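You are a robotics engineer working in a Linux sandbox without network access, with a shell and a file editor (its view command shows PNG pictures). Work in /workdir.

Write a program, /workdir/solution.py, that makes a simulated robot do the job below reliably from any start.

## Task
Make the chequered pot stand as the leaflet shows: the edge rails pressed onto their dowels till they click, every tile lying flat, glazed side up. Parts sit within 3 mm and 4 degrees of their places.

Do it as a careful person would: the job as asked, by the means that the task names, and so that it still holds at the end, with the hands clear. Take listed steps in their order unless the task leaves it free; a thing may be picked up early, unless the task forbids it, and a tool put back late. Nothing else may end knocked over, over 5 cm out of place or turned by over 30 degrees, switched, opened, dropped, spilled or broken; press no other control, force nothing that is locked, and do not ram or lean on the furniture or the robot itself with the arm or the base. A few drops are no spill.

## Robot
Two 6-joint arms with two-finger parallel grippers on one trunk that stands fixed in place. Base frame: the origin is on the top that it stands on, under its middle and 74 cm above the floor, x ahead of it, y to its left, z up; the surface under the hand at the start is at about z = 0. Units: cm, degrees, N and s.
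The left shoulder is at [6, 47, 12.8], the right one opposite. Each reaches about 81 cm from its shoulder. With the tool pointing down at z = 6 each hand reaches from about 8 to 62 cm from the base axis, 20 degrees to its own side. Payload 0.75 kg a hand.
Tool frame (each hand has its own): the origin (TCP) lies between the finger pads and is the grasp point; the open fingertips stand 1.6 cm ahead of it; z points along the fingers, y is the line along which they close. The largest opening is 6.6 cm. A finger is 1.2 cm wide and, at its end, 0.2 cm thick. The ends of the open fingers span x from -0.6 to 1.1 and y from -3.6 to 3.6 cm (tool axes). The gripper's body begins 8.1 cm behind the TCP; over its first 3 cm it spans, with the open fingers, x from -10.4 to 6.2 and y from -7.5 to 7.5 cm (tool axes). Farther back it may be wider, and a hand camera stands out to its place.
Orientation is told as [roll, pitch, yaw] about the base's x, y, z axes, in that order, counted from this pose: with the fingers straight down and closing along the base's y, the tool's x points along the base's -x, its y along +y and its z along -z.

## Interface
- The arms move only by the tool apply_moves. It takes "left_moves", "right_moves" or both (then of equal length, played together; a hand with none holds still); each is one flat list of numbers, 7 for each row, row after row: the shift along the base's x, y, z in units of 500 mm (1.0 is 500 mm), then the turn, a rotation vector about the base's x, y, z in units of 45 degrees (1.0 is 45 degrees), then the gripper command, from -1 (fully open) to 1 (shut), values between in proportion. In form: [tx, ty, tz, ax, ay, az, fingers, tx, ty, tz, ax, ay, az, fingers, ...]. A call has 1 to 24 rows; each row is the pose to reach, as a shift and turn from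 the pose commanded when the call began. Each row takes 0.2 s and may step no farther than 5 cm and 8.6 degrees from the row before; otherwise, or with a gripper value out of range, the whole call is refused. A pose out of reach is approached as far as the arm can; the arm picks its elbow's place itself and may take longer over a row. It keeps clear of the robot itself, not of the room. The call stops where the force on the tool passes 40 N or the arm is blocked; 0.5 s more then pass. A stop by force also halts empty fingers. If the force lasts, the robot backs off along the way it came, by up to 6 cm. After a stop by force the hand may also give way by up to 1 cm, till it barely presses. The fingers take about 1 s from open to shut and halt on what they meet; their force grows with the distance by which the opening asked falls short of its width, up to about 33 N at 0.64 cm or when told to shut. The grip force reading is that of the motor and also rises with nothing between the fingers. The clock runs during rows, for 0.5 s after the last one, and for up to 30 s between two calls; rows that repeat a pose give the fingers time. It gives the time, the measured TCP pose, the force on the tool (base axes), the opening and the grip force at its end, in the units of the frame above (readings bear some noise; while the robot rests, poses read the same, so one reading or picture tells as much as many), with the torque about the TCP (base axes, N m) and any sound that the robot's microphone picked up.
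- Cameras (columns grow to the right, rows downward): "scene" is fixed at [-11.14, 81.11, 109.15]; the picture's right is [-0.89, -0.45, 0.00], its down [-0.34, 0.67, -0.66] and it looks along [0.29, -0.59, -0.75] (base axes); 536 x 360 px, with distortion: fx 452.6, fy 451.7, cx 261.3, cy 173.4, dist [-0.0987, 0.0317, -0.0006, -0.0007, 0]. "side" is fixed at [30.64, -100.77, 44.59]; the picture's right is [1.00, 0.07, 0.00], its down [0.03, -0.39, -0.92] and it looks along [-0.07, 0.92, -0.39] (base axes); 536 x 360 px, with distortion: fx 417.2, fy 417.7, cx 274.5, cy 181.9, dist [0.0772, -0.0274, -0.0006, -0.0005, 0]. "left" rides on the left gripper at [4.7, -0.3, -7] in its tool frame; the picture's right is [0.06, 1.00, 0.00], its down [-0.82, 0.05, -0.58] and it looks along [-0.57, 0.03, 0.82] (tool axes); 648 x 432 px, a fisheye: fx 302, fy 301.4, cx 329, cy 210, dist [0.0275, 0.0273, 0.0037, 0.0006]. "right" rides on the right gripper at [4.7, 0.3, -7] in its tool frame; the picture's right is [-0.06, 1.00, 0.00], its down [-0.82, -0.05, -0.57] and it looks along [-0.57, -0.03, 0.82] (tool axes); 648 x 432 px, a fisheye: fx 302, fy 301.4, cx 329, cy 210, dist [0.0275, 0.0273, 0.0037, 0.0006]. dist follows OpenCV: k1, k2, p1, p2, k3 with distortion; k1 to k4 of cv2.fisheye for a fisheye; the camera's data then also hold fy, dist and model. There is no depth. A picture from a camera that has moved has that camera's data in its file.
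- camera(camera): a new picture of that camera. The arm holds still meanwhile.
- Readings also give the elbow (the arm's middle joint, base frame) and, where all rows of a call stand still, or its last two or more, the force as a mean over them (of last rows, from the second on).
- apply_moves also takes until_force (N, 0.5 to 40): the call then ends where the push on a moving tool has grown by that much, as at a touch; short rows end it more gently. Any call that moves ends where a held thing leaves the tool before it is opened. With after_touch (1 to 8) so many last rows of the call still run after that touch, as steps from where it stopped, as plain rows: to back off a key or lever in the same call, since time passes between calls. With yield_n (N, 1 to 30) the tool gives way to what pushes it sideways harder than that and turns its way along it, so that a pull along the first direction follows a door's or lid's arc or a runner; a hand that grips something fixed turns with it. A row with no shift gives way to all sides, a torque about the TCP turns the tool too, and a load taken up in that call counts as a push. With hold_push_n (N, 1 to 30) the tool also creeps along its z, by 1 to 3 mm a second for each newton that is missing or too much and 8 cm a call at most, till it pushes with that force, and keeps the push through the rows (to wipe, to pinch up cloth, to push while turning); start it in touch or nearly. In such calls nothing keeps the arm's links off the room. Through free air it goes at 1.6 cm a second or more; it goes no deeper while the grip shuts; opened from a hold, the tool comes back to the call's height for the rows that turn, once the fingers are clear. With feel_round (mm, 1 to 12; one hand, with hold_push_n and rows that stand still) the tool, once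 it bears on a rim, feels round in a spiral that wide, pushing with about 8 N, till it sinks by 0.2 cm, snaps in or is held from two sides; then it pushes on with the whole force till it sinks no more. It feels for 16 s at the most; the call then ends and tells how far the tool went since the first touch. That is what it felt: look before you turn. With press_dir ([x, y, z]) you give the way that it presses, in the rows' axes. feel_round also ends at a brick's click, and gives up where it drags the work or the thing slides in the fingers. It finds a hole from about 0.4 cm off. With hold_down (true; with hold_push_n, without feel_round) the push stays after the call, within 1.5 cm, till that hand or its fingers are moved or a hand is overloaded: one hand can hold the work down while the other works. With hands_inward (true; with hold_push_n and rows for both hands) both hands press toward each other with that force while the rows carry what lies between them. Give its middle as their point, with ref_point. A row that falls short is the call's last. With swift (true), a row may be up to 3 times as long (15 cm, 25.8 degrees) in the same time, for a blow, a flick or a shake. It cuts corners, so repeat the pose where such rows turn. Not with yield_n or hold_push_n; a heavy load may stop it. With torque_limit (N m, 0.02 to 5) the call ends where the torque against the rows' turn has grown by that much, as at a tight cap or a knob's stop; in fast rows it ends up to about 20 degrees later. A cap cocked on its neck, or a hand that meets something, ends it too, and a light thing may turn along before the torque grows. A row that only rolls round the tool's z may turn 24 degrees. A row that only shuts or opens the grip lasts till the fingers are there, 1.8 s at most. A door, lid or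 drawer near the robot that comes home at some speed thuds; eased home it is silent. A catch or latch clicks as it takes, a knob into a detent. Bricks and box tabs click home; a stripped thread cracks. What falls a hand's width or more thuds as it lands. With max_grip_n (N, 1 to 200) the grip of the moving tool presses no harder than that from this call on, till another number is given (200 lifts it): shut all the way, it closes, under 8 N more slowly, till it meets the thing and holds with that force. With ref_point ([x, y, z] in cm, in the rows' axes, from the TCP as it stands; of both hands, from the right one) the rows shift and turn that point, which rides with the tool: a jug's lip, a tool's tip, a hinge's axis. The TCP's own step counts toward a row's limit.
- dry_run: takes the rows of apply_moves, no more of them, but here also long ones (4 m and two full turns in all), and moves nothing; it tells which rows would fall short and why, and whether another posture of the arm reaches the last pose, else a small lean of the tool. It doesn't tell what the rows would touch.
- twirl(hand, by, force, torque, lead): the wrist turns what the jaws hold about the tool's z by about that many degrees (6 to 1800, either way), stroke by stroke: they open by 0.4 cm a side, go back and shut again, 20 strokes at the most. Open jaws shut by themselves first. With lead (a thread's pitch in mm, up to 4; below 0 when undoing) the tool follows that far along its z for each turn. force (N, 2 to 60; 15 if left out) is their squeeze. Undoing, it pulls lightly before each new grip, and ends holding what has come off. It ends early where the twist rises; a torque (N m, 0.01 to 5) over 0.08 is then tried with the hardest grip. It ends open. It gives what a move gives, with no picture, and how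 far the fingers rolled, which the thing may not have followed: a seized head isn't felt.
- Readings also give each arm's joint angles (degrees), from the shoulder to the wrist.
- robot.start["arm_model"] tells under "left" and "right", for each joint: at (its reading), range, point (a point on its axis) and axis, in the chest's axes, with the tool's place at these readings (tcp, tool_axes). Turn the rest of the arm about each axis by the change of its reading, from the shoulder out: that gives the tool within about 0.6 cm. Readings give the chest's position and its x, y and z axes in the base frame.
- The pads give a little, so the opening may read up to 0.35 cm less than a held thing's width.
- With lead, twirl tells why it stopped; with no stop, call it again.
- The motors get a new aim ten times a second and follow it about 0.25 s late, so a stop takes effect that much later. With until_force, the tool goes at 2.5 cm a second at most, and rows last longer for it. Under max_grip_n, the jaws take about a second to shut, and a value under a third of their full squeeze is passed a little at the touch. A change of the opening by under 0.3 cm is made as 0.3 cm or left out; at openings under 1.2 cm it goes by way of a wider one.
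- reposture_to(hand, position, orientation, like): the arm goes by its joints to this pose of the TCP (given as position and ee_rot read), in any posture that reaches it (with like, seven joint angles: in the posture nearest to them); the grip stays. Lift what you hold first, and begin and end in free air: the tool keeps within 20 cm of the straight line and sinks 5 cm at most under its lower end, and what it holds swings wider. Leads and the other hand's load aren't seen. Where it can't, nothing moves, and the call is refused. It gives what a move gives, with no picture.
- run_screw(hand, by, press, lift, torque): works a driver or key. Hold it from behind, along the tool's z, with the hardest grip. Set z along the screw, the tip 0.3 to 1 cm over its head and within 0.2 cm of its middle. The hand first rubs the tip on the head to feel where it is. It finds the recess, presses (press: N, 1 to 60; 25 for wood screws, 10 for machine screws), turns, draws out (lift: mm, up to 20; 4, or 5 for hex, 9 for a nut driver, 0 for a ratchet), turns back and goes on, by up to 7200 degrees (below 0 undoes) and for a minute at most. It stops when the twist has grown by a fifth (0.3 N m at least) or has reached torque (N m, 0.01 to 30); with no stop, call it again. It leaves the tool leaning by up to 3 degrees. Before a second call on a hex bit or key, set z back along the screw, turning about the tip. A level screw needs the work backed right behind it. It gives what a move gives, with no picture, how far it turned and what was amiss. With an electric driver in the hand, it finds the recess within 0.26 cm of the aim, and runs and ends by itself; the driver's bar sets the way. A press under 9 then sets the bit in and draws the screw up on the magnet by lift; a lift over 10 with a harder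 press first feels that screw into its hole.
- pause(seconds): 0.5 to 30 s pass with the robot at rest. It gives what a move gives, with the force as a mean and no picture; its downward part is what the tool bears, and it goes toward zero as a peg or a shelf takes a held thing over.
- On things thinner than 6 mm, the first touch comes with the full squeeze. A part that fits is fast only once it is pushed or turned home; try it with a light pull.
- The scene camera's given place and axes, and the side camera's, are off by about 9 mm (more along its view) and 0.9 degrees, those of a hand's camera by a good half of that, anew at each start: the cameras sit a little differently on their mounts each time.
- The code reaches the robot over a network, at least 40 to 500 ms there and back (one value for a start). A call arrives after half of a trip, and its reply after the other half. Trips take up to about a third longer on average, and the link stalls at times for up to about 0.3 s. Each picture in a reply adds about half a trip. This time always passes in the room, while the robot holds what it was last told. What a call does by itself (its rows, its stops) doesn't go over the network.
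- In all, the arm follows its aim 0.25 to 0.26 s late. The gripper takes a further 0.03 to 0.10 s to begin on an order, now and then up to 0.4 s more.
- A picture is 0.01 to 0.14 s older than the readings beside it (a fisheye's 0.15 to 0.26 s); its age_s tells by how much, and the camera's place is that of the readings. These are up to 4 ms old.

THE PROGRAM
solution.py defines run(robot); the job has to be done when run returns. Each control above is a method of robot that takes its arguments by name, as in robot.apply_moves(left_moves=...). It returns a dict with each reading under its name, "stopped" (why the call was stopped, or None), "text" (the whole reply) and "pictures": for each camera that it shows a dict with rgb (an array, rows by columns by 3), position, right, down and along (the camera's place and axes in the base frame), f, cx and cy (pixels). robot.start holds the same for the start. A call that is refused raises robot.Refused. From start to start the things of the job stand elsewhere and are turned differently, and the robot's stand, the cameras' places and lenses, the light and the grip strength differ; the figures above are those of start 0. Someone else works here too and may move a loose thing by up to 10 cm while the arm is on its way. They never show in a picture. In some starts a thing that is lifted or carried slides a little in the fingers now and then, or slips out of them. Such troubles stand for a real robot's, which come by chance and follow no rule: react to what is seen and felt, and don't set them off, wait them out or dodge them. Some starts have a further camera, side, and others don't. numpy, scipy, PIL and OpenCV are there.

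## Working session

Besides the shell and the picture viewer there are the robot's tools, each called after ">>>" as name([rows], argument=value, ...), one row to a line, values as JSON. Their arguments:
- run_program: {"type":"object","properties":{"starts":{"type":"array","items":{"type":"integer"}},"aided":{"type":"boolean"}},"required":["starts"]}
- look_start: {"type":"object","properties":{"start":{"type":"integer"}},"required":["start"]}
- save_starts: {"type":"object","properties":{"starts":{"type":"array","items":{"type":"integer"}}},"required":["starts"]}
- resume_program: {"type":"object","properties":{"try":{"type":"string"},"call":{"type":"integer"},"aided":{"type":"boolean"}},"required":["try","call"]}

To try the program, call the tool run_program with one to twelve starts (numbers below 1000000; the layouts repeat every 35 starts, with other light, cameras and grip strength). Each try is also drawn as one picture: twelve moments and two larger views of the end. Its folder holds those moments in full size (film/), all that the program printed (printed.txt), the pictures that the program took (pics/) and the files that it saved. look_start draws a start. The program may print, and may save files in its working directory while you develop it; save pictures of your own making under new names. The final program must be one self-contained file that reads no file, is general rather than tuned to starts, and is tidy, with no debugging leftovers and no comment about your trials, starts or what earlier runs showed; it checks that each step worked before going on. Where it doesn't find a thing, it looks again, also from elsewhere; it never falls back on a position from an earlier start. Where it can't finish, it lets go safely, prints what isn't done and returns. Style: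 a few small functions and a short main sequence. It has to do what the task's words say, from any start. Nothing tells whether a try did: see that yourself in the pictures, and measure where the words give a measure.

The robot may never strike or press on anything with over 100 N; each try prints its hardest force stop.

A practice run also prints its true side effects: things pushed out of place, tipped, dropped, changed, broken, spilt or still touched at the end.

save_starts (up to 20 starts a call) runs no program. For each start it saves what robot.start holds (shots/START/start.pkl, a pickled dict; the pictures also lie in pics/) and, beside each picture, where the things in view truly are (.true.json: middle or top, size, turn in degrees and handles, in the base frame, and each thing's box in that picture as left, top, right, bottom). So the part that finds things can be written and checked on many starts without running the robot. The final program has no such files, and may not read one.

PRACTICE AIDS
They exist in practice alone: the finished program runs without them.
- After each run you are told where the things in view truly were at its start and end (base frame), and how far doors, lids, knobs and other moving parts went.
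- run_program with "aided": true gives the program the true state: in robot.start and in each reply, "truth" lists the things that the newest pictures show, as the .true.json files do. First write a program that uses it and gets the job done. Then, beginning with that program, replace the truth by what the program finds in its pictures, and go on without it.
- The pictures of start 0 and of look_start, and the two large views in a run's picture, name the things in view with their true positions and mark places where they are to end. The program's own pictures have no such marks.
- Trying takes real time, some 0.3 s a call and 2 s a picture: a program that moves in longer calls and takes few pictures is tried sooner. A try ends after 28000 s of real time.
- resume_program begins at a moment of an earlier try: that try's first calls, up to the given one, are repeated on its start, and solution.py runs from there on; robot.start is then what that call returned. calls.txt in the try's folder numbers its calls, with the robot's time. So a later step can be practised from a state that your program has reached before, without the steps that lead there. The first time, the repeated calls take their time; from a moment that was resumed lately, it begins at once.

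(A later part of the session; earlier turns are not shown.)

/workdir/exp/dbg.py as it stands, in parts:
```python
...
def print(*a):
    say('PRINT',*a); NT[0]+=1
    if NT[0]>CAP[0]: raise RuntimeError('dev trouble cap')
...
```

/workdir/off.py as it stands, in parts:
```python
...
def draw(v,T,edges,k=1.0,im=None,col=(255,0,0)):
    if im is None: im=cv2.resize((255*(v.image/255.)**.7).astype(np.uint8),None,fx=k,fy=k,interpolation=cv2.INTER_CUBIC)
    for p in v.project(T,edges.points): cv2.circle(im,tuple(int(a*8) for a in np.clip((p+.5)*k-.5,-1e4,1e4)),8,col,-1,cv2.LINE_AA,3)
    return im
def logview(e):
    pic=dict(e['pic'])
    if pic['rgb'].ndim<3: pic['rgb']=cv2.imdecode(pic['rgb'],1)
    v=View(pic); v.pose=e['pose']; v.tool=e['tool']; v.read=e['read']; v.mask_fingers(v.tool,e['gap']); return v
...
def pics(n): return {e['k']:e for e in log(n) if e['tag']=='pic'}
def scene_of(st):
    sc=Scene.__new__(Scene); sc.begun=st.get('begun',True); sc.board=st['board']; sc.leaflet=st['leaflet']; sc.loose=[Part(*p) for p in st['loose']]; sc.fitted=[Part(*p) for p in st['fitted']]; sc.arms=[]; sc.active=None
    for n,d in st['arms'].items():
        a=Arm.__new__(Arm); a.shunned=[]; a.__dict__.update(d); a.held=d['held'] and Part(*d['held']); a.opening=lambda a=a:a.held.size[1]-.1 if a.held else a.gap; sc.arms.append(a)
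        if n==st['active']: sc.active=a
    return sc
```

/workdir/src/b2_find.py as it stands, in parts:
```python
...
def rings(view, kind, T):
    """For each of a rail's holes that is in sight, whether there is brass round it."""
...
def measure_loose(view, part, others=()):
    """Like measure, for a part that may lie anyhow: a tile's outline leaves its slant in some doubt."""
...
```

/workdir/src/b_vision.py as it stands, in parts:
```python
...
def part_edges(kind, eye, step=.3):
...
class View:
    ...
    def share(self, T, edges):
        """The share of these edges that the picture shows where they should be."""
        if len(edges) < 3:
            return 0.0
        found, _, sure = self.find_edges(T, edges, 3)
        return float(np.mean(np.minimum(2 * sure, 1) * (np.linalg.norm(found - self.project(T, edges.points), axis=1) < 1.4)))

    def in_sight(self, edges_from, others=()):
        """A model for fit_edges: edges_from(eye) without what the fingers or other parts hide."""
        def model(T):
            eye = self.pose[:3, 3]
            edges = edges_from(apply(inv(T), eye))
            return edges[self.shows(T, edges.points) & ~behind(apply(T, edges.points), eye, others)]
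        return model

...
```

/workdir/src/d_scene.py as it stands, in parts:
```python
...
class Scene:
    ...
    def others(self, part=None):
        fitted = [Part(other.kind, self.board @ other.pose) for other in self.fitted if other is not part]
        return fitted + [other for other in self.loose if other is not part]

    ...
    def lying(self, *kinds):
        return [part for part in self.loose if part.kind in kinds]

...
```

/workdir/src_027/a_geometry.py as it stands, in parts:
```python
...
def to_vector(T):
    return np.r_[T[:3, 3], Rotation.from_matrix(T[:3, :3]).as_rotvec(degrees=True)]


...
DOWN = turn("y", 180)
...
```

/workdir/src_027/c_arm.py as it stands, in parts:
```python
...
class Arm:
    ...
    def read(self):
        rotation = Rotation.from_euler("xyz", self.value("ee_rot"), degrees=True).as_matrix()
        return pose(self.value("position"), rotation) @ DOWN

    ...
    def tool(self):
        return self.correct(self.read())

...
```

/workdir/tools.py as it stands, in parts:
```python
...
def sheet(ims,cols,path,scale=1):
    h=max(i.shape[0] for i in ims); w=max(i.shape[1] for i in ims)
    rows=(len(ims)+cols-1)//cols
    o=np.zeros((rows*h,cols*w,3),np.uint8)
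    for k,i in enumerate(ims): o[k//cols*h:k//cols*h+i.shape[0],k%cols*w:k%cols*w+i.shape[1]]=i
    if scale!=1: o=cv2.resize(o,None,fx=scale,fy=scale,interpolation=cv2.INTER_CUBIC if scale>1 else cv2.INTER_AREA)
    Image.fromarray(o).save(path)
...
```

```bash
cd /workdir; cat src/e_pick.py
```

```text
# ---------------------------------------------------------------- choosing and taking a part

LEANS = {20: 0, 14: .2, 8: .4, 28: .6, 0: .8}   # leans of the tool (degrees), with how little they are liked
TIP = corners((1.3, 0, 0), (.35, 0, 1.6))       # the corners of the fingertips, in the tool's frame


def bite(kind, hold):
    """How far the fingertips reach below a part's top; hold is the tool's pose in the part's frame."""
    return SIZE[kind][2] / 2 - apply(hold, TIP)[:, 2].min()


def leaning(lean):
    """The tool's pose with the middle of its fingertips at the origin."""
    return DOWN @ turn("y", lean) @ shift(*-TIP.mean(0))


def grip(kind, lean, along=0.0):
    """A hold by the very top of a part's sides, which leaves the fingers clear of ribs and neighbours."""
    hold = shift(along) @ leaning(lean)
    return shift(z=bite(kind, hold) - (.6 if is_tile(kind) else .68)) @ hold


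def holds(kind):
    """(how little it is liked, hold). A rail is best held off its middle, where the camera sees a hole close by."""
    offsets = {"long": {3: 0, 5: .5, 0: 2}, "short": {0: 0, 2: .4}}.get(kind.split()[-1], {0: 0})
    leans = [lean for lean in LEANS if lean < 10 or not kind.startswith("edgewise")]
    return [(LEANS[lean] + cost, grip(kind, lean, along)) for lean in leans for along, cost in offsets.items()]


def quarters(kind):
    return [turn("z", angle) for angle in range(0, 360, 90 if is_tile(kind) else 180)]


def opening_for(kind):
    return 6.2 if is_tile(kind) else 3.8


def crowded(scene, part, tool):
    """Whether the open fingers would come down on the board or on another part."""
    half = opening_for(part.kind) / 2
    tips = apply(tool, [(x, side * (half + y), z) for side in (1, -1) for x in (-.3, 1)
                        for y, z in ((0, 1.6), (.3, 1.6), (.7, .6))])
    boxes = [(other.pose, other.size) for other in scene.others(part)]
    boxes.append((scene.board @ shift(z=-BOARD[2] / 2), np.array(BOARD)))
    return any((abs(apply(inv(T), tips)) < size / 2 + (.25, .25, .05)).all(1).any() for T, size in boxes)


def best_pick(scene, arm, part, hold, spin=0.0, before=None):
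    """(cost, the part's pose turned as it is to be gripped); a turn that was chosen before isn't given up lightly."""
    options = [(strain(scene, arm, T @ hold, spin) + strain(scene, arm, shift(z=7) @ T @ hold, spin) / 4
                + 20 * crowded(scene, part, T @ hold) + 10 * (before is not None and angle(T, before) > 45), T)
               for T in (part.pose @ Q for Q in quarters(part.kind))]
    return min(options, key=cost_of)


def best_hold(scene, arm, part):
    """(cost, hold)"""
    return min(((cost + best_pick(scene, arm, part, hold)[0], hold) for cost, hold in holds(part.kind)), key=cost_of)


def best_drop(scene, arm, kind, goal, hold):
    """(cost, the quarter turn of the goal that suits the arm)"""
    spin = arm.angles()[5] if arm.held else 0.0
    options = [(strain(scene, arm, goal @ Q @ hold, spin) + strain(scene, arm, shift(z=5) @ goal @ Q @ hold, spin) / 4, Q)
               for Q in quarters(kind)]
    return min(options, key=cost_of)


def choose(scene, places):
    """The next job: (arm, part, hold, place). The place is None if the part has to go to the other arm first."""
    kind = places[0].kind
    parts = scene.lying(kind)
    if not parts:
        raise Trouble(f"no {NAME[kind]} is to be found")
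    ways = [(arm, cost, hold) for arm in scene.arms for cost, hold in holds(kind)]
    pick = np.array([[cost + best_pick(scene, arm, part, hold)[0] for arm, cost, hold in ways] for part in parts])
    drop = np.array([[best_drop(scene, arm, kind, scene.board @ place.pose, hold)[0] for arm, _, hold in ways]
                     for place in places])
    direct = pick[:, None] + drop
    relayed = pick.min(1)[:, None] + drop.min(1) + 6
    cost = np.minimum(np.minimum(direct.min(2), relayed), 1e3)
    pairs = zip(*linear_sum_assignment(cost))
    i, j = min(pairs, key=lambda ij: (not scene.on_board(parts[ij[0]]), cost[ij] > 15,
                                      ways[pick[ij[0]].argmin()][0] is not scene.active, cost[ij]))
    if cost[i, j] >= 1e3:
        scene.loose.remove(parts[i])
        raise Trouble(f"no arm can bring a {NAME[kind]} to its place")
    if direct[i, j].min() <= relayed[i, j]:
        arm, _, hold = ways[direct[i, j].argmin()]
        return arm, parts[i], hold, places[j]
    arm, _, hold = ways[pick[i].argmin()]
    return arm, parts[i], hold, None


def see_again(scene, arm, part):
    """Bring a loose part's pose up to date, or strike it off if it isn't there."""
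    view = arm.look()
    seen, share = measure_loose(view, part, scene.others(part))
    if share < .8:
        fits = [measure_loose(view, other, scene.others(part))
                for other in find_parts(view, part.kind, part.pose[:2, 3], 5, part.pose[2, 3])]
        seen, share = max([(seen, share)] + [fit for fit in fits if distance(fit[0], part.pose) < 2.5], key=lambda fit: fit[1])
    if share < SURE:
        scene.loose.remove(part)
        raise Trouble(f"the {NAME[part.kind]} isn't where it was")
    part.pose = seen


def holding(arm):
    return abs(arm.opening() + .1 - arm.held.size[1]) < .35


def grasp(arm, kind, T):
    gap = arm.gap
    arm.fingers(0)
    arm.held = Part(kind, inv(arm.tool()) @ T)
    if not holding(arm):
        arm.held = None
        arm.shunned.append(arm.tool())
        arm.fingers(gap)
        raise Trouble(f"the fingers missed the {NAME[kind]}")


def release(arm, gap):
    arm.held = None
    arm.rise(-.6)
    arm.fingers(gap)
    arm.rise(2.2)


def see_held(arm, view, just_taken=False):
    """Bring the held part's pose in the fingers up to date; it may have slid."""
    part = in_fingers(arm, view)[0]
    give = np.array((0, .15, 0, 4, 0, 4) if just_taken else (0, .004, 0, .7, 0, .7))    # against the pads
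    seen, share = measure(view, part, give + (.6, 0, .5, 0, 6, 0))
    if not just_taken:
        unmoved = view.share(part.pose, view.in_sight(lambda eye: part_edges(part.kind, eye))(part.pose))
        if unmoved > share - .05:
            seen = part.pose
    if share < .7:
        slid = [measure(view, part, 1.5 * give + (1, 0, 1, 0, 20, 0), start=part.pose @ shift(x, 0, z) @ turn("y", angle))
                for x in (-.6, 0, .6) for z in (0, -.4) for angle in (-12, 0, 12)]
        seen, share = max([(seen, share + .05)] + slid, key=lambda fit: fit[1])
    if share < .5 or not holding(arm):
        raise Trouble(f"the {NAME[part.kind]} doesn't sit well in the fingers")
    arm.held.pose = inv(view.tool) @ seen


def pick_up(scene, arm, part, hold, place):
    """Take a part so that the wrist needs to turn little on the way to the board."""
    goal = scene.board @ (place.pose if place else level(0, 0, 1, 90))
    spin = arm.joints_for(goal @ best_drop(scene, arm, part.kind, goal, hold)[1] @ hold)[5]
    taken = best_pick(scene, arm, part, hold, spin)[1]

    def above(height):
        return shift(z=max(height - 1.5, 0)) @ taken @ shift(z=min(height, 1.5)) @ hold

    def aim():
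        see_again(scene, arm, part)
        cost, T = best_pick(scene, arm, part, hold, spin, taken)
        if cost == np.inf:
            raise Trouble(f"the {NAME[part.kind]} lies awkwardly")
        return T

    arm.gap = opening_for(part.kind)
    for _ in range(3):
        go(scene, arm, above(6))
        taken = aim()
        if angle(above(6), arm.tool()) < 12:
            break
    arm.glide(above(2.6), .9)
    for _ in range(3):
        arm.glide(above(1.5))
        taken = aim()
        miss = difference(above(1.5), arm.tool())
        if np.linalg.norm(miss[:3]) < .7 and np.linalg.norm(miss[3:]) < 6:
            break
        go(scene, arm, above(3.5))
    arm.settle(above(0), .16, 3)
    scene.begun, arm.origin = True, taken
    scene.loose.remove(part)
    grasp(arm, part.kind, taken)
    arm.travel(shift(z=4.5) @ arm.tool(), speed=1.5)
    see_held(arm, arm.look(), True)


# ---------------------------------------------------------------- laying a part aside, and righting one that has fallen

def cramped(scene, spot):
    return sum(8 * max(8.5 - distance(spot, part.pose), 0)**2 for part in scene.loose)


def free_spot(scene, arm, taker):
    """Where the held part can lie so that the taker gets it again: before the board or, a rail, on its ribs.
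    If there is no room, where it came from."""
    kind, hold = arm.held.kind, inv(arm.held.pose)
    if is_tile(kind):
        spots = [scene.board @ level(-14.5, y, .6 - BOARD[2], yaw) for y in range(-30, 31, 3) for yaw in (0, 45)]
    else:
        spots = [scene.board @ level(x, y, RIDGE + SIZE[kind][2] / 2, 90)
                 for x in (-3.8, 0, 3.8) for y in ((-2, 0, 2) if kind.endswith("short") else (0,))]
    cost, spot = min(((best_drop(scene, arm, kind, spot, hold)[0] + best_hold(scene, taker, Part(kind, spot))[0]
                       + cramped(scene, spot), spot) for spot in spots), key=cost_of)
    return arm.origin if cost > 100 else spot @ best_drop(scene, arm, kind, spot, hold)[1]


def come_down(scene, arm, tool):
    go(scene, arm, shift(z=4.5) @ tool, 2.5)
    for height in (3, 1.4):
        arm.glide(shift(z=height) @ tool, .9)
    arm.glide(tool)


def put_down(scene, arm, taker):
    part = Part(arm.held.kind, free_spot(scene, arm, taker))
    come_down(scene, arm, part.pose @ inv(arm.held.pose))
    scene.loose.append(part)
    release(arm, opening_for(part.kind))
    return part


def easiest_hold(scene, part):
    """(arm, hold)"""
    cost, hold, arm = min((best_hold(scene, arm, part) + (arm,) for arm in scene.arms), key=cost_of)
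    if cost == np.inf:
        scene.loose.remove(part)
        raise Trouble(f"no arm reaches the {NAME[part.kind]}")
    return arm, hold


def strokes(spot):
    """Two quarter turns for a tile that lies at the spot, onto its edge and on: (hold, pose before, pose after)."""
    flat, upright = spot @ shift(z=.15), spot @ shift(z=(TILE[0] - TILE[2]) / 2)
    return (leaning(35), flat, upright @ turn("y", -90)), (leaning(-48), upright @ turn("y", 90), flat)


def turning_spot(scene, arm):
    """Where on the mat, beside the board, the arm can best turn a tile over."""
    spots = [scene.board @ level(x, y * arm.side, .6 - BOARD[2], yaw)
             for x in (-12, -8, -4, 0, 4, 8) for y in (28, 32, 36) for yaw in range(0, 360, 15)]
    return min(spots, key=lambda spot: cramped(scene, spot) + sum(
        strain(scene, arm, T @ hold) for hold, *poses in strokes(spot) for T in poses))


def right_tile(scene, part):
    """Bring the glaze of an upturned tile to the top, and look how it lies then."""
    arm, hold = easiest_hold(scene, part)
    pick_up(scene, arm, part, hold, None)
    spot, hold = turning_spot(scene, arm), inv(arm.held.pose)
    come_down(scene, arm, spot @ best_drop(scene, arm, part.kind, spot, hold)[1] @ hold)
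    release(arm, OPEN)
    arm.origin = spot
    for hold, before, after in strokes(spot):
        come_down(scene, arm, before @ hold)
        grasp(arm, part.kind, before)
        come_down(scene, arm, after @ inv(arm.held.pose))
        release(arm, OPEN)
    look_round(scene, arm, [(*spot[:2, 3], 45)])


def fit_stray(views, name, middle):
    """(share, kind, pose) of the rail near a point that fits several pictures best."""
    fits = [(0.0, None, None)]
    for kind, z in itertools.product(FALLEN[name], (1.7, 3, 4.3)):
        sights = [(view, view.in_sight(lambda eye: part_edges(kind, eye))) for view in views]
        for guess, slope in itertools.product(rail_guesses(views[0], kind, middle, 6, z), (-6, 6)):
            T, share = fit_edges(sights, guess @ turn("y", slope), (2, 2, 2, 15, 15, 8), (14, 9, 6, 4, 3), guess)
            ends = np.any([view.shows(T, np.outer((-.55, .55), (SIZE[kind][0], 0, 0))) for view in views], 0).sum()
            whole = np.mean([whole_bar(view, kind, T) for view in views])
            fits.append((share * np.sqrt(whole) * (.7 + .15 * ends), kind, T))
    share, kind, T = max(fits, key=cost_of)
    if share and tilt(T) > 45:
        kind, T = FALLEN[name][kind == FALLEN[name][0]], min((T @ turn("x", roll) for roll in (90, -90)), key=tilt)
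    if kind == FALLEN[name][0] and any(any(rings(view, name, T)) for view in views):
        kind = name
    return share, kind, T


def study(scene, part):
    """A stray rail as three pictures from side by side show it; one leaves its height and roll in doubt."""
    arm, hold = easiest_hold(scene, part)
    T = best_pick(scene, arm, part, hold)[1]
    views = [view_from(scene, arm, *(T @ shift(-4, y))[:2, 3], heading(T) * arm.side, 17) for y in (0, -5, 5)]
    share, kind, T = fit_stray(views, part.kind.split()[-1], T[:2, 3])
    scene.loose.remove(part)
    if share < .5:
        scene.mistaken.append(part)
        raise Trouble(f"the {NAME[part.kind]} isn't where it was")
    scene.loose = [other for other in scene.loose if not is_fallen_rail(other.kind)] + [Part(kind, T)]
    return scene.loose[-1]


def tip_over(scene, arm):
    """Stand an edgewise rail on the ribs, leaning so far that it sinks onto a broad face as the fingers leave it."""
    tools = [scene.board @ level(0, 0, 1.6, yaw) @ turn("x", roll) @ inv(arm.held.pose)
             for yaw in (75, 90, 105, 255, 270, 285) for roll in (44, -44)]
    cost, tool = min(((strain(scene, arm, tool, arm.angles()[5]), tool) for tool in tools), key=cost_of)
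    if cost == np.inf:
        raise Trouble(f"the {arm.name} arm can't tip the rail over")
    come_down(scene, arm, tool)
    arm.held = None
    arm.rise(-.8)
    arm.fingers(2.2)
    arm.travel(arm.tool() @ shift(z=-4), speed=1)


def swing(T, length):
    """Tool poses that take a rail by one end, lift it, spin it round and lay it down, pivoting between the fingers."""
    reach = length - 1.8
    arc = [T @ shift(length / 2 - 1 - reach * np.sin(a), 0, .35 + reach * np.cos(a)) @ turn("z", 180) @ leaning(lean)
           for a, lean in zip(np.radians(np.linspace(20, 90, 7)), np.linspace(55, 40, 7))]
    take = T @ shift(length / 2 - reach) @ leaning(-55)
    return [take, shift(z=reach + 2) @ take, shift(z=2.5) @ arc[0]] + arc


def swing_over(scene, part):
    """Turn an upturned rail that lies on the ribs."""
    options = [(sum(strain(scene, arm, tool) for tool in swing(T, part.size[0])), arm, T)
               for arm in scene.arms for T in (part.pose @ Q for Q in quarters(part.kind))]
    _, arm, T = min(options, key=cost_of)
    take, lifted, spun, *arc = swing(T, part.size[0])
    arm.gap = opening_for(part.kind)
    come_down(scene, arm, take)
    scene.loose.remove(part)
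    grasp(arm, part.kind, T)
    arm.travel(lifted, speed=1.5)
    go(scene, arm, spun, 2.5)
    arm.travel(*arc[:-1], speed=1.2)
    arm.glide(shift(z=1) @ arc[-1], .9)
    arm.glide(arc[-1])
    release(arm, opening_for(part.kind))


def right_rail(scene, part):
    """Bring a fallen rail to the board and turn it there, and look how it lies then."""
    part = study(scene, part)
    if not is_fallen_rail(part.kind):
        return
    arm, hold = easiest_hold(scene, part)
    pick_up(scene, arm, part, hold, None)
    if part.kind.startswith("edgewise"):
        tip_over(scene, arm)
    else:
        swing_over(scene, put_down(scene, arm, arm))
    look_round(scene, scene.active, [(*scene.board[:2, 3], 90)])
```

```bash
cd /workdir; cat src/f_fit.py src/g_main.py; cat exp/dbg.py exp/e10.py
```

```text
# ---------------------------------------------------------------- fitting a part

FEEL = [(0, 0), (1, 0), (-1, 0), (0, 1), (0, -1), (1, 1), (2.2, 0), (1, -1), (-1, -1), (-2.2, 0), (-1, 1)]


def line_up(scene, arm, place, rim, twist=0.0):
    """Steer the held part over its place by sight. Returns the tool's pose with the part level with the rim."""
    cost, quarter = best_drop(scene, arm, place.kind, scene.board @ place.pose, inv(arm.held.pose))
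    if cost == np.inf:
        raise Trouble(f"the {NAME[place.kind]} can't be fitted as it is held")

    def above(board, height):
        return board @ shift(z=height) @ place.pose @ quarter @ turn("z", twist) @ inv(arm.held.pose)

    board, height = scene.board, 4.5
    for _ in range(7):
        if height > 3:
            go(scene, arm, above(board, height), 2.5)
        else:
            arm.glide(above(board, height + .8), .9)
            arm.glide(above(board, height))
        view, aimed = arm.look(), above(board, height)
        see_held(arm, view)
        board = see_board(scene, arm, view)
        if board is None:
            board, height = locate_board(scene, arm), 4.5
        elif distance(above(board, height), aimed) < (1.5 if height > 3 else .5):
            if height < 3:
                ready = arm.raised(above(board, rim), .35)
                arm.settle(ready, .07 if is_tile(place.kind) else .06, 6)
                if abs(difference(ready, arm.tool())[2]) < .3:
                    return above(board, rim)
            height = 1.8
    raise Trouble(f"the {NAME[place.kind]} can't be lined up")


def sink(arm, touch, depth):
    """Lower the tool below its pose at the rim. While the part is caught there, slide it about under a light load."""
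    drift, wind = np.zeros(3), 0.0
    for spot in FEEL:
        for _ in range(3):
            arm.push(pose(drift) @ arm.raised(touch, -depth), wind)
            miss = difference(touch, arm.tool())[:3]
            if miss[2] > .6 * depth or arm.value("force")[2] > 22:
                return miss[2] > .6 * depth
            wind = min(wind + .15, max(.9 - depth, 0))
            miss = (miss + (touch @ DOWN)[:3, :2] @ spot * .15) * (1, 1, 0)
            size = np.linalg.norm(miss)
            drift += miss * np.clip(1.3 * size, .1, .25) / size
            if size < .06:
                break
    return False


def inspect(scene, place, view):
    """A part's pose from its place, as a shift and turn; None if it isn't seen there."""
    board = see_board(scene, scene.active, view, [Part(place.kind, scene.board @ place.pose)])
    if board is None:
        return None
    part = Part(place.kind, board @ place.pose)
    spread = (.5, .5, .3, 5, 5, 5) if is_tile(place.kind) else (.5, .5, .3, 1, 3, 2)
    seen, share = measure(view, part, spread, scene.others(place))
    if is_tile(place.kind) and distance(seen, part.pose) < .35 and abs(seen[2, 3] - part.pose[2, 3]) < .6:
        seen = measure(view, part, (.5, .5, .03, .7, .7, 5), scene.others(place))[0]    # a free slant blurs the shift
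    return to_vector(inv(part.pose) @ seen) if share > .5 else None


def back_off(arm):
    arm.gap = OPEN
    arm.travel(shift(z=3.5) @ arm.tool(), speed=1.5)
    return arm.look()


def handiest(scene, part, turned=False):
    """The arm that best lays its fingertips on a part's top, and its pose there; turned asks for another side."""
    options = []
    for arm in scene.arms:
        for lean, cost in LEANS.items():
            hold = grip(part.kind, lean)
            for touch in (part.pose @ Q @ shift(z=bite(part.kind, hold)) @ hold for Q in quarters(part.kind)):
                swing = angle(touch, arm.tool())
                change = swing / 60 + 8 * (turned and swing < 45) if arm is scene.active else 6
                options.append((cost + change + max(strain(scene, arm, shift(z=z) @ touch) for z in (0, 6)), arm, touch))
    cost, arm, touch = min(options, key=cost_of)
    if cost == np.inf:
        raise Trouble(f"no arm reaches the {NAME[part.kind]}")
    return arm, touch


def look_at(scene, place, turned=False):
    arm, touch = handiest(scene, Part(place.kind, scene.board @ place.pose), turned)
    arm.gap = OPEN
    go(scene, arm, shift(z=5) @ touch)
    return arm.look()


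def fingertips_on(scene, part):
    """Bring shut fingertips just over the part's top. Returns the arm and its pose where they touch it."""
    arm, touch = handiest(scene, part)
    arm.gap = 0
    go(scene, arm, shift(z=4) @ touch)
    arm.glide(shift(z=1.4) @ touch, .9)
    arm.settle(arm.raised(touch, .4), .15, 3)
    return arm, touch


def press(scene, rail, along):
    """Press a rail with the fingertips, harder and harder, until it clicks or the force is spent."""
    clicks = scene.clicks()
    arm, touch = fingertips_on(scene, Part(rail.kind, scene.board @ rail.pose @ shift(along * HOLE[rail.kind], 0, .2)))
    wind, force = .2, np.zeros(3)
    while scene.clicks() <= clicks and force[2] < 32 and np.linalg.norm(force) < 35 and wind < 14:
        wind += .6 if np.linalg.norm(force) < 27 else .3
        arm.push(touch, wind)
        force = arm.value("force")
    arm.rise(2.5)


def press_home(scene):
    """Press the rails, those near the hand first, until there have been as many clicks as there are rails."""
    rails = sorted(scene.rails(), key=lambda rail: distance(scene.board @ rail.pose, scene.active.tool()))
    for count, (along, rail) in enumerate(itertools.product((0, .6, -.6), rails)):
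        if scene.clicks() >= len(rails):
            return
        if count and see_board(scene, scene.active, back_off(scene.active)) is None:
            locate_board(scene, scene.active)
        press(scene, rail, along)


def seat_rail(scene, place, view):
    """Press a rail home if it sits on its dowels. Tells whether it does."""
    off = inspect(scene, place, view)
    if off is None:
        off = inspect(scene, place, look_at(scene, place, True))
    in_line = off is not None and abs(off[0]) < .4 and abs(off[1]) < .25 and abs(off[5]) < 2
    if not in_line and scene.clicks() <= len(scene.rails()):
        return False
    scene.fitted.append(place)
    press_home(scene)
    if scene.clicks() < len(scene.rails()):
        off = inspect(scene, place, look_at(scene, place))
        if off is None or off[2] > .7 or abs(off[4]) > 2:
            scene.fitted.remove(place)
    return place in scene.fitted


def fit_rail(scene, arm, place):
    for twist in (0, .7, -.7):
        if sink(arm, line_up(scene, arm, place, DOWEL, twist), .7):
            break
        arm.rise(1.5)
    else:
        raise Trouble(f"the {NAME[place.kind]} doesn't go onto its dowels")
    arm.push(arm.tool())
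    release(arm, 2.6)
    if not seat_rail(scene, place, back_off(arm)):
        raise Trouble(f"the {NAME[place.kind]} isn't on its dowels")


def lies_flat(off, slack):
    """A tile can only ride on a rib if a corner of it stands out over the rib's crest."""
    corner = abs(off[:2]).max() + TILE[0] / 2 * np.radians(abs(off[5]))
    return corner < .16 * slack and off[2] < .3 and np.hypot(*off[3:5]) < 3


def nudge(scene, place, off):
    """Draw a tile that rides on a rib down into its pocket, with the fingertips on its glaze."""
    tile = scene.board @ place.pose @ from_vector(off)
    arm, touch = fingertips_on(scene, Part(place.kind, level(*tile[:3, 3], heading(tile))))
    arm.push(touch, .6)
    way = (scene.board @ place.pose - tile)[:3, 3] * (1, 1, 0)
    goal = pose(way * (1 + .12 / (np.linalg.norm(way) + .01))) @ arm.tool()
    drift = np.zeros(3)
    for _ in range(4):
        drift += difference(goal, arm.tool())[:3] * (1, 1, 0)
        arm.push(pose(drift) @ touch, .8)
    arm.rise(2.5)


def bed_tile(scene, place, view):
    """Help a tile into its pocket if it isn't quite in. Tells whether it lies there."""
    for slack in (1, 1.1, 1.2, 1.25, 1.3, 1.35):
        off = inspect(scene, place, view)
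        if off is None:
            view = look_at(scene, place, True)
        elif lies_flat(off, slack):
            scene.fitted.append(place)
            return True
        elif np.hypot(*off[:2]) < 1.5:
            nudge(scene, place, off)
            view = back_off(scene.active)
        else:
            break
    return False


def lay_tile(scene, arm, place):
    clicks, touch = scene.clicks(), line_up(scene, arm, place, RIDGE)
    sink(arm, touch, RIDGE - np.clip(bite(place.kind, inv(arm.held.pose)) - .36, .22, .4))
    release(arm, 4.95)
    if not bed_tile(scene, place, back_off(arm)):
        raise Trouble(f"the {NAME[place.kind]} doesn't lie in its pocket")
    scene.unchecked.append(place)
    if scene.clicks() < clicks:
        press_home(scene)


# ---------------------------------------------------------------- the job

def nearly_in(scene, part, place):
    offs = [inv(scene.board @ place.pose @ Q) @ part.pose for Q in quarters(place.kind)]
    return part.kind == place.kind and any(np.linalg.norm(off[:3, 3]) < 1.3 and abs(heading(off)) < 8 for off in offs)


def finish(scene, part, place):
    """Work in a part that already lies over its place, without lifting it. Tells whether that worked."""
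    view = look_at(scene, place)
    scene.loose.remove(part)
    if not (bed_tile if is_tile(part.kind) else seat_rail)(scene, place, view):
        scene.loose.append(part)
        return False
    if is_tile(part.kind):
        scene.unchecked.append(place)
    return True


def fit_next(scene):
    """Bring a part of the kind whose turn it is to its place, or on its way there."""
    kind = scene.open_places()[0].kind
    places = [place for place in scene.open_places() if place.kind == kind]
    search(scene, kind)
    if scene.lying(*FALLEN[kind]):
        return (right_tile if is_tile(kind) else right_rail)(scene, scene.lying(*FALLEN[kind])[0])
    if any(nearly_in(scene, *pair) and finish(scene, *pair) for pair in itertools.product(scene.loose, places)):
        return
    arm, part, hold, place = choose(scene, places)
    pick_up(scene, arm, part, hold, place)
    if place is None:
        put_down(scene, arm, scene.arms[arm is scene.arms[0]])
    elif is_tile(kind):
        lay_tile(scene, arm, place)
    else:
        fit_rail(scene, arm, place)


def check_next(scene):
    """Look once more at the nearest tile that has been laid."""
    place = min(scene.unchecked, key=lambda place: distance(scene.board @ place.pose, scene.active.tool()))
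    view = look_at(scene, place)
    scene.unchecked.remove(place)
    scene.fitted.remove(place)
    if not bed_tile(scene, place, view):
        raise Trouble(f"a {NAME[place.kind]} has come out of its pocket")


def assemble(scene):
    """One step of the work. True while there is more to do."""
    if scene.open_places():
        fit_next(scene)
    elif scene.unchecked:
        check_next(scene)
    else:
        press_home(scene)
        return False
    return True


def free_hand(scene):
    """Lift the working hand clear, and lay down what it still holds."""
    arm = scene.active
    if arm.held and not holding(arm):
        arm.held = None
    arm.rise(2)
    if arm.held:
        put_down(scene, arm, arm)
    arm.gap = OPEN


def recover(scene):
    """Free the hand and see what has become of the board and of things near the hand."""
    arm = scene.active
    spot = arm.tool()[:2, 3]
    free_hand(scene)
    if scene.leaflet is not None:
        if distance(arm.tool(), scene.board) < 25:
            locate_board(scene, arm)
        look_round(scene, arm, [(*spot, 45)])


def persist(scene, step):
    """Repeat a step while it has more to do, and after setbacks unless there are too many in a row."""
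    setbacks = 0
    for _ in range(70):
        try:
            if setbacks:
                recover(scene)
            if not step(scene):
                return
            setbacks = 0
        except Trouble as trouble:
            print(f"Setback: {trouble}.")
            setbacks += 1
            if setbacks > 7:
                break
    raise Trouble("the work doesn't get on")


def withdraw(scene):
    if scene.active:
        free_hand(scene)
        park(scene, scene.active)


def report(scene):
    missing = [NAME[place.kind] for place in scene.open_places()]
    faults = [f"{missing.count(name)} x {name} not fitted" for name in NAME.values() if name in missing]
    if scene.clicks() < len(scene.rails()):
        faults.append(f"{len(scene.rails()) - scene.clicks()} x rail not clicked home")
    print("Not done: " + ", ".join(faults) + "." if faults else "All rails have clicked and all tiles lie flat.")


def run(robot):
    scene = Scene(robot)
    for steps in ((calibrate, survey, assemble), (withdraw,)):
        try:
            for step in steps:
                persist(scene, step)
        except Trouble as trouble:
            print(f"Giving up: {trouble}.")
    report(scene)


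# ---- development wrapper
import pickle, time, traceback, copy, sys
LOG=[]; OUT=open('out.txt','w'); np.set_printoptions(linewidth=200,suppress=True,precision=2)
SC=[None]; TRUTH=[None]; NP=[0]; NC=[0]; NOW=[0]
def say(*a): OUT.write(' '.join([f'[{NC[0]} {NOW[0]}]']+[str(x) for x in a])+'\n'); OUT.flush()
NT=[0]; CAP=[10,2000]
def print(*a):
    say('PRINT',*a); NT[0]+=1
    if NT[0]>CAP[0]: raise RuntimeError('dev trouble cap')
def snap():
    s=SC[0]
    if s is None: return None
    return dict(begun=s.begun,unchecked=len(s.unchecked),board=s.board,leaflet=s.leaflet,loose=[(p.kind,p.pose) for p in s.loose],fitted=[(p.kind,p.pose) for p in s.fitted],active=s.active and s.active.name,
      arms={a.name:dict({k:copy.copy(v) for k,v in a.__dict__.items() if k not in('robot','reply','held')},held=a.held and (a.held.kind,a.held.pose.copy())) for a in s.arms})
class Rb:
    def __init__(s,r): s.r=r; s.start=r.start; s.Refused=r.Refused
    def apply_moves(s,**k):
        R=s.r.apply_moves(**k); NC[0]+=1; NOW[0]=R['time']
        if R["time"]>CAP[1]: raise RuntimeError('dev time cap')
        for k in R:
            if 'reach' in k: say('   !!',k,R[k])
        if R.get('heard') or R['stopped']: say('   !!',R.get('heard'),(R['stopped'] or '')[:150])
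        return R
    def camera(s,**k):
        s.last=s.r.camera(**k); NC[0]+=1; NP[0]+=1; TRUTH[0]=s.last.get('truth')
        if s.last.get('heard'): say('   !! camera heard',s.last['heard'])
        return s.last
def stack(): return '>'.join(f.name for f in traceback.extract_stack() if f.name in TRACK)
_play=Arm.play; _look=Arm.look
def play(self,poses):
    try: _play(self,poses)
    finally: LOG.append(dict(tag='play',call=NC[0],n=self.name,aim=self.aim,read=self.read(),tool=self.tool(),bias=self.bias.copy(),reply={k:v for k,v in self.reply.items() if k not in('truth','pictures','text')},rows=len(poses),where=stack()))
def look(self):
    v=_look(self); r=self.robot.last; pic=dict(r['pictures'][self.name]); pic['rgb']=cv2.imencode('.png',pic['rgb'])[1]
    LOG.append(dict(tag='pic',call=NC[0],k=NP[0],n=self.name,pic=pic,pose=v.pose,tool=v.tool,read=v.read,gap=self.opening()+(.1 if self.held else 0),truth=TRUTH[0],held=self.held and (self.held.kind,self.held.pose.copy()),where=stack(),time=NOW[0],scene=snap()))
    return v
Arm.play=play; Arm.look=look
_init=Scene.__init__
def init(self,robot): _init(self,robot); SC[0]=self
Scene.__init__=init
def dump(): pickle.dump(LOG,open('log.pkl','wb'))
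TRACK={'calibrate','survey','search','pick_up','put_down','line_up','sink','press','nudge','recover','back_off','release','locate_board','settle','park','check_next','look_at'}
def wrap(name,after=None,before=None):
    f=globals()[name]
    def g(*a,**k):
        if before: before(*a,**k)
        r=f(*a,**k)
        if after: after(r,*a,**k)
        return r
    globals()[name]=g
def near(T):
    if not TRUTH[0]: return ''
    t=min(TRUTH[0],key=lambda t:np.linalg.norm(T[:3,3]-t['centre'])); return f"truth {t['name'][:5]} {t['centre']} yaw {t['yaw']} tilt {t['tilt']}"
wrap('fit_errors',lambda r,s,g:say('calib',round(r,2),len(g),to_vector(s.board)[[0,1,5]],*[(a.error,round(a.mount_share,2)) for a in s.arms]))
wrap('survey',lambda r,s:say('survey',{k:len(s.lying(k)) for k in SIZE if s.lying(k)}))
wrap('look_round',lambda r,s,a,sp,*k:len(sp)==1 and say(' look_round',a.name,np.round(sp[0]),{k:len(s.lying(k)) for k in SIZE if s.lying(k)}))
wrap('assemble',before=lambda s:LOG.append(dict(tag='step',call=NC[0],scene=snap())))
wrap('choose',lambda r,s,p:say('JOB',r[0].name,r[1].kind,r[1].pose[:3,3],'tilt',round(tilt(r[1].pose)),'->',r[3] and r[3].pose[:2,3],'lean',round(to_vector(r[2]@DOWN)[4]),'x',r[2][0,3].round(1)))
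wrap('pick_up',lambda r,s,a,p,h,pl:say('  held pic',NP[0],'tilt was',round(tilt(p.pose)),to_vector(h@a.held.pose),'bite',round(bite(p.kind,inv(a.held.pose)),2),a.opening()))
_held=see_held
def see_held(arm,view,just_taken=False):
    b=arm.held.pose; _held(arm,view,just_taken); d=to_vector(inv(b)@arm.held.pose)
    if not just_taken and (abs(d[:3]).max()>.1 or abs(d[3:]).max()>1): say('  held changed pic',NP[0],d)
_mb=measure_board; LASTQ=[0]
def measure_board(*a,**k):
    r=_mb(*a,**k); LASTQ[0]=max(LASTQ[0],r[1]); return r
_sb=see_board
def see_board(scene,arm,view,*a):
    b=scene.board; LASTQ[0]=0; r=_sb(scene,arm,view,*a)
    if r is None or LASTQ[0]<.7 or distance(r,b)>.25: say('  board pic',NP[0],round(LASTQ[0],2),r is not None and difference(r,b))
    return r
wrap('line_up',lambda r,s,a,p,rim,*k:say('  lined',difference(a.tool(),a.raised(r,.35))))
_sink=sink
def sink(arm,touch,depth):
    n=NC[0]; r=_sink(arm,touch,depth); say('  sink',r,'steps',NC[0]-n,'depth',round(depth,2),difference(arm.tool(),touch)[:3],arm.value('force')); return r
wrap('inspect',lambda r,s,p,v:say('  inspect pic',NP[0],r,near(s.board@p.pose)))
wrap('press',lambda r,s,p,al:say('  pressed',al,s.clicks(),[e['reply'][s.active.name+'_force'] for e in LOG if e['tag']=='play' and e['where'].endswith('press') and e['n']==s.active.name][-2]))
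wrap('nudge',lambda r,s,p,o:say('  NUDGED'))
_run=run
def run(robot):
    try: _run(Rb(robot))
    except BaseException: say(traceback.format_exc()); raise
    finally: say('END cpu',round(time.process_time())); dump()
def tiles_near(x,y): return [(t['name'][:5],t['centre'],t['yaw'],t['tilt']) for t in TRUTH[0] or [] if np.hypot(t['centre'][0]-x,t['centre'][1]-y)<7]
wrap('right_tile',lambda r,s,p:say('  TURNED',s.active.origin[:2,3],tiles_near(*s.active.origin[:2,3]),[(q.kind,q.pose[:3,3]) for q in s.loose if distance(q.pose,s.active.origin)<7]),before=lambda s,p:say('TURN',p.kind,p.pose[:3,3]))
TRACK|={'right_tile','come_down'}
_rp=lambda s,**k:(lambda R:(say('REPOSTURE',k,R['text'][:600].replace('\n',' | ')),R)[1])(s.r.reposture_to(**k))
Rb.reposture_to=_rp
def rails_near(): return [(t['name'][:1],*t['centre'],t['yaw'],t['tilt']) for t in TRUTH[0] or [] if 'rail' in t['name'] and t['centre'][2]>1.9]
wrap('study',lambda r,s,p:say('  STUDY',p.kind,'->',r.kind,to_vector(r.pose),'heading',round(heading(r.pose)),rails_near()))
wrap('tip_over',lambda r,s,a:say('  TIPPED'))
wrap('swing_over',lambda r,s,p:say('  SWUNG'))
wrap('right_rail',lambda r,s,p:say('  RIGHTED',[(q.kind,*q.pose[:3,3].round(1).tolist()) for q in s.loose if not is_tile(q.kind) and q.pose[2,3]>2.2],rails_near()))
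TRACK|={'study','tip_over','swing_over','right_rail'}
# drop experiment for rails
CAP[:]=[14,2500]
RNG=[None]; DROPS=[3]
_fit_rail=fit_rail
def fit_rail(scene,arm,place):
    if RNG[0] is None: RNG[0]=np.random.default_rng(int(abs(arm.robot.start['left_position'][0])*100)+SEED)
    r=RNG[0]
    if DROPS[0]>0 and r.random()<.75:
        DROPS[0]-=1
        for _ in range(500):
            roll=r.choice([-1,1])*r.uniform(*ROLL)
            T=scene.board@level(r.uniform(-12,6),r.uniform(-5,24)*(1 if r.random()<.8 else -1),r.uniform(5,8),r.uniform(50,130)+180*r.integers(2))@turn('x',roll)
            if strain(scene,arm,T@inv(arm.held.pose),arm.angles()[5])<3: break
        go(scene,arm,T@inv(arm.held.pose),2.5); arm.held=None; arm.fingers(4)
        say('DROPPED',place.kind,to_vector(inv(scene.board)@T)[:3],round(roll))
        raise Trouble('dev drop')
    _fit_rail(scene,arm,place)
_assemble=assemble
def assemble(scene):
    if len(scene.rails())==4: return False
    return _assemble(scene)
SEED=0; ROLL=(25,50)
```

```bash
cd /workdir; awk -F'[][ ]' '$2>=270' runs/028_start34/out.txt | cut -c1-220 | grep -v look_round | head -70; diff <(cat src_026/e_pick.py) src/e_pick.py | head -120
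```

```text
[271 558.0]   sink True steps 18 depth 0.7 [ 0.02  0.04 -0.78] [ -7.4 -11.9   3.7]
[277 564.3]   inspect pic 75 [ 0.03 -0.03 -0.03  0.01 -0.45  0.13] truth short [36.8, -6.3, 3.5] yaw 90.0 tilt 0
[285 579.9]    !! snap 
[286 581.5]   pressed 0 3 [4.6, 3.4, 21.8]
[286 581.5] JOB right short [ 41.39 -27.21   1.85] tilt 0 -> None lean 20 x 0.9
[295 597.5]   held pic 78 tilt was 0 [-0.02  0.01  0.17  1.34 -0.33 -0.14] bite 0.85 1.71
[302 613.7] JOB left short [33.18  7.2   3.85] tilt 0 -> [ 0.  11.5] lean 14 x 0.7
[306 625.4] PRINT Setback: the short rail isn't where it was.
[313 639.6] JOB left short [33.3   7.12  3.86] tilt 1 -> [ 0.  11.5] lean 14 x 0.7
[323 662.2] PRINT Setback: the fingers missed the short rail.
[355 745.1] JOB left short [33.33  7.53  3.74] tilt 0 -> [ 0.  11.5] lean 8 x 0.6
[364 768.7] PRINT Setback: the fingers missed the short rail.
[372 786.8] JOB left short [33.17  7.07  3.98] tilt 1 -> [ 0.  11.5] lean 20 x 0.9
[374 791.7] PRINT Setback: the short rail isn't where it was.
[381 804.3] JOB left short [33.16  7.09  3.96] tilt 1 -> [ 0.  11.5] lean 20 x 0.9
[383 809.1] PRINT Setback: the short rail isn't where it was.
[390 821.6] JOB left short [33.15  7.11  3.96] tilt 1 -> [ 0.  11.5] lean 20 x 0.9
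[392 826.4] PRINT Setback: the short rail isn't where it was.
[399 838.9] JOB left short [33.15  7.09  3.97] tilt 1 -> [ 0.  11.5] lean 20 x 0.9
[401 843.7] PRINT Setback: the short rail isn't where it was.
[416 877.3] JOB left short [33.13  6.9   3.66] tilt 1 -> [ 0.  11.5] lean 20 x 0.9
[418 882.5] PRINT Setback: the short rail isn't where it was.
[418 882.5] PRINT Giving up: the work doesn't get on.
[421 890.3] PRINT Not done: 6 x blue tile not fitted, 6 x green tile not fitted, 1 x short rail not fitted.
[421 890.3] END cpu 107
9,12d8
< def cost_of(option):
<     return option[0]
< 
< 
31,32c27,29
<     offsets = {"long": {3: 0, 5: .5, 0: 2}, "short": {0: 0, 2: .4}}.get(kind, {0: 0})
<     return [(cost + extra, grip(kind, lean, along)) for lean, cost in LEANS.items() for along, extra in offsets.items()]
---
>     offsets = {"long": {3: 0, 5: .5, 0: 2}, "short": {0: 0, 2: .4}}.get(kind.split()[-1], {0: 0})
>     leans = [lean for lean in LEANS if lean < 10 or not kind.startswith("edgewise")]
>     return [(LEANS[lean] + cost, grip(kind, lean, along)) for lean in leans for along, cost in offsets.items()]
53,54c50,51
< def best_pick(scene, arm, part, hold, spin=0.0):
<     """(cost, the part's pose turned as it is to be gripped)"""
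---
> def best_pick(scene, arm, part, hold, spin=0.0, before=None):
>     """(cost, the part's pose turned as it is to be gripped); a turn that was chosen before isn't given up lightly."""
56c53,54
<                 + 20 * crowded(scene, part, T @ hold), T) for T in (part.pose @ Q for Q in quarters(part.kind))]
---
>                 + 20 * crowded(scene, part, T @ hold) + 10 * (before is not None and angle(T, before) > 45), T)
>                for T in (part.pose @ Q for Q in quarters(part.kind))]
156a155
>     taken = best_pick(scene, arm, part, hold, spin)[1]
159c158,162
<         cost, T = best_pick(scene, arm, part, hold, spin)
---
>         return shift(z=max(height - 1.5, 0)) @ taken @ shift(z=min(height, 1.5)) @ hold
> 
>     def aim():
>         see_again(scene, arm, part)
>         cost, T = best_pick(scene, arm, part, hold, spin, taken)
162c165
<         return shift(z=max(height - 1.5, 0)) @ T @ shift(z=min(height, 1.5)) @ hold
---
>         return T
164d166
<     spin = arm.joints_for(above(0))[5]      # from here on, keep to the side that was chosen
168c170
<         see_again(scene, arm, part)
---
>         taken = aim()
174c176
<         see_again(scene, arm, part)
---
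>         taken = aim()
180d181
<     taken = best_pick(scene, arm, part, hold, spin)[1]
188c189
< # ---------------------------------------------------------------- laying a part aside, and turning a tile over
---
> # ---------------------------------------------------------------- laying a part aside, and righting one that has fallen
201c202,203
<         spots = [scene.board @ level(x, y, 1.05, 90) for x in (-4.9, 0, 4.9) for y in ((-2, 0, 2) if kind == "short" else (0,))]
---
>         spots = [scene.board @ level(x, y, RIDGE + SIZE[kind][2] / 2, 90)
>                  for x in (-3.8, 0, 3.8) for y in ((-2, 0, 2) if kind.endswith("short") else (0,))]
218a221,230
>     return part
> 
> 
> def easiest_hold(scene, part):
>     """(arm, hold)"""
>     cost, hold, arm = min((best_hold(scene, arm, part) + (arm,) for arm in scene.arms), key=cost_of)
>     if cost == np.inf:
>         scene.loose.remove(part)
>         raise Trouble(f"no arm reaches the {NAME[part.kind]}")
>     return arm, hold
235c247
< def turn_over(scene, part):
---
> def right_tile(scene, part):
237c249
<     _, hold, arm = min((best_hold(scene, arm, part) + (arm,) for arm in scene.arms), key=cost_of)
---
>     arm, hold = easiest_hold(scene, part)
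248a261,347
> 
> 
> def fit_stray(views, name, middle):
>     """(share, kind, pose) of the rail near a point that fits several pictures best."""
>     fits = [(0.0, None, None)]
>     for kind, z in itertools.product(FALLEN[name], (1.7, 3, 4.3)):
>         sights = [(view, view.in_sight(lambda eye: part_edges(kind, eye))) for view in views]
>         for guess, slope in itertools.product(rail_guesses(views[0], kind, middle, 6, z), (-6, 6)):
>             T, share = fit_edges(sights, guess @ turn("y", slope), (2, 2, 2, 15, 15, 8), (14, 9, 6, 4, 3), guess)
>             ends = np.any([view.shows(T, np.outer((-.55, .55), (SIZE[kind][0], 0, 0))) for view in views], 0).sum()
>             whole = np.mean([whole_bar(view, kind, T) for view in views])
>             fits.append((share * np.sqrt(whole) * (.7 + .15 * ends), kind, T))
>     share, kind, T = max(fits, key=cost_of)
>     if share and tilt(T) > 45:
>         kind, T = FALLEN[name][kind == FALLEN[name][0]], min((T @ turn("x", roll) for roll in (90, -90)), key=tilt)
>     if kind == FALLEN[name][0] and any(any(rings(view, name, T)) for view in views):
>         kind = name
>     return share, kind, T
> 
> 
> def study(scene, part):
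>     """A stray rail as three pictures from side by side show it; one leaves its height and roll in doubt."""
>     arm, hold = easiest_hold(scene, part)
>     T = best_pick(scene, arm, part, hold)[1]
>     views = [view_from(scene, arm, *(T @ shift(-4, y))[:2, 3], heading(T) * arm.side, 17) for y in (0, -5, 5)]
>     share, kind, T = fit_stray(views, part.kind.split()[-1], T[:2, 3])
>     scene.loose.remove(part)
>     if share < .5:
>         scene.mistaken.append(part)
>         raise Trouble(f"the {NAME[part.kind]} isn't where it was")
>     scene.loose = [other for other in scene.loose if not is_fallen_rail(other.kind)] + [Part(kind, T)]
>     return scene.loose[-1]
> 
> 
> def tip_over(scene, arm):
>     """Stand an edgewise rail on the ribs, leaning so far that it sinks onto a broad face as the fingers leave it."""
>     tools = [scene.board @ level(0, 0, 1.6, yaw) @ turn("x", roll) @ inv(arm.held.pose)
>              for yaw in (75, 90, 105, 255, 270, 285) for roll in (44, -44)]
>     cost, tool = min(((strain(scene, arm, tool, arm.angles()[5]), tool) for tool in tools), key=cost_of)
>     if cost == np.inf:
>         raise Trouble(f"the {arm.name} arm can't tip the rail over")
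>     come_down(scene, arm, tool)
```

```bash
cd /workdir; cat > /tmp/u1.py <<'E'
import sys; sys.path.insert(0,'/workdir')
exec(open('/workdir/off.py').read())
P=pics('028_start34'); ims=[]
for k,e in P.items():
    if not 302<=e['call']<=392 or 'pick_up' not in e['where']: continue
    v=logview(e); sc=scene_of(e['scene']); part=sc.lying('short')[0]
    T,sh=measure_loose(v,part,sc.others(part))
    ed=v.in_sight(lambda eye:part_edges('short',eye),sc.others(part))(T)
    t=[t for t in e['truth'] if 'short' in t['name'] and t['centre'][1]>0]
    print(k,e['call'],to_vector(part.pose),to_vector(T),round(sh,2),round(v.share(T,ed),2),rings(v,'short',T),[(x['centre'],x['yaw'],x['tilt']) for x in t], 'tool',to_vector(v.tool@DOWN))
    ims.append(draw(v,T,ed))
sheet(ims[:6],'/workdir/v/a.png',2) if False else cv2.imwrite('/workdir/v/a.png',np.vstack([np.hstack(ims[i:i+2]) for i in (0,2,4)])[...,::-1])
E
python3 /tmp/u1.py
```

```text
79 306 [ 33.18   7.2    3.85  -0.    -0.   -90.38] [ 33.33   7.09   4.01   1.59   1.41 -91.16] 0.59 0.59 [np.True_, np.True_] [([33.2, 7.2, 3.8], -1.0, 0)] tool [ 32.84   6.72  11.26  10.16  12.41 -90.1 ]
82 316 [33.3   7.12  3.86  0.08  1.21 89.53] [33.37  7.29  4.24  1.41 -0.13 88.5 ] 0.5 0.5 [np.True_] [([33.2, 7.2, 3.8], -1.0, 0)] tool [ 33.16   6.2   10.98   7.14  12.74 -91.  ]
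83 319 [33.36  7.71  5.22  3.01 -2.85 89.6 ] [33.32  7.65  4.94  2.87 -2.59 89.72] 0.74 0.74 [np.True_] [([33.2, 7.2, 3.8], -1.0, 0)] tool [ 33.46   6.71   8.16  13.55  14.3  -89.56]
98 358 [33.33  7.53  3.74  0.11  0.05 89.68] [33.33  7.6   4.89  2.78 -2.75 89.65] 0.68 0.71 [np.True_] [([33.2, 7.2, 3.8], -1.0, 0)] tool [ 33.28   7.12  10.95   5.32   7.1  -89.92]
99 361 [33.33  7.6   4.89  2.78 -2.75 89.65] [33.33  7.66  4.76  2.37 -2.15 89.66] 0.73 0.73 [np.True_] [([33.2, 7.2, 3.8], -1.0, 0)] tool [ 33.49   6.88   7.76   8.93   9.16 -89.98]
103 374 [33.17  7.07  3.98 -1.21  0.42 89.8 ] [33.35  7.17  3.9  -1.34  0.54 89.47] 0.41 0.41 [np.True_, np.True_] [([33.2, 7.2, 3.8], -1.0, 0)] tool [ 33.01   7.83  10.57 -15.13  15.32  89.52]
107 383 [33.16  7.09  3.96 -0.99  0.27 89.78] [33.36  7.12  3.94 -1.17  0.43 89.47] 0.43 0.43 [np.True_, np.True_] [([33.2, 7.2, 3.8], -1.0, 0)] tool [ 33.06   8.1   10.31 -14.56  15.    89.63]
111 392 [33.15  7.11  3.96 -0.91  0.56 89.65] [33.35  7.2   3.89 -1.08  0.72 89.48] 0.41 0.41 [np.True_, np.True_] [([33.2, 7.2, 3.8], -1.0, 0)] tool [ 33.08   7.77  10.48 -14.81  15.67  89.52]
```

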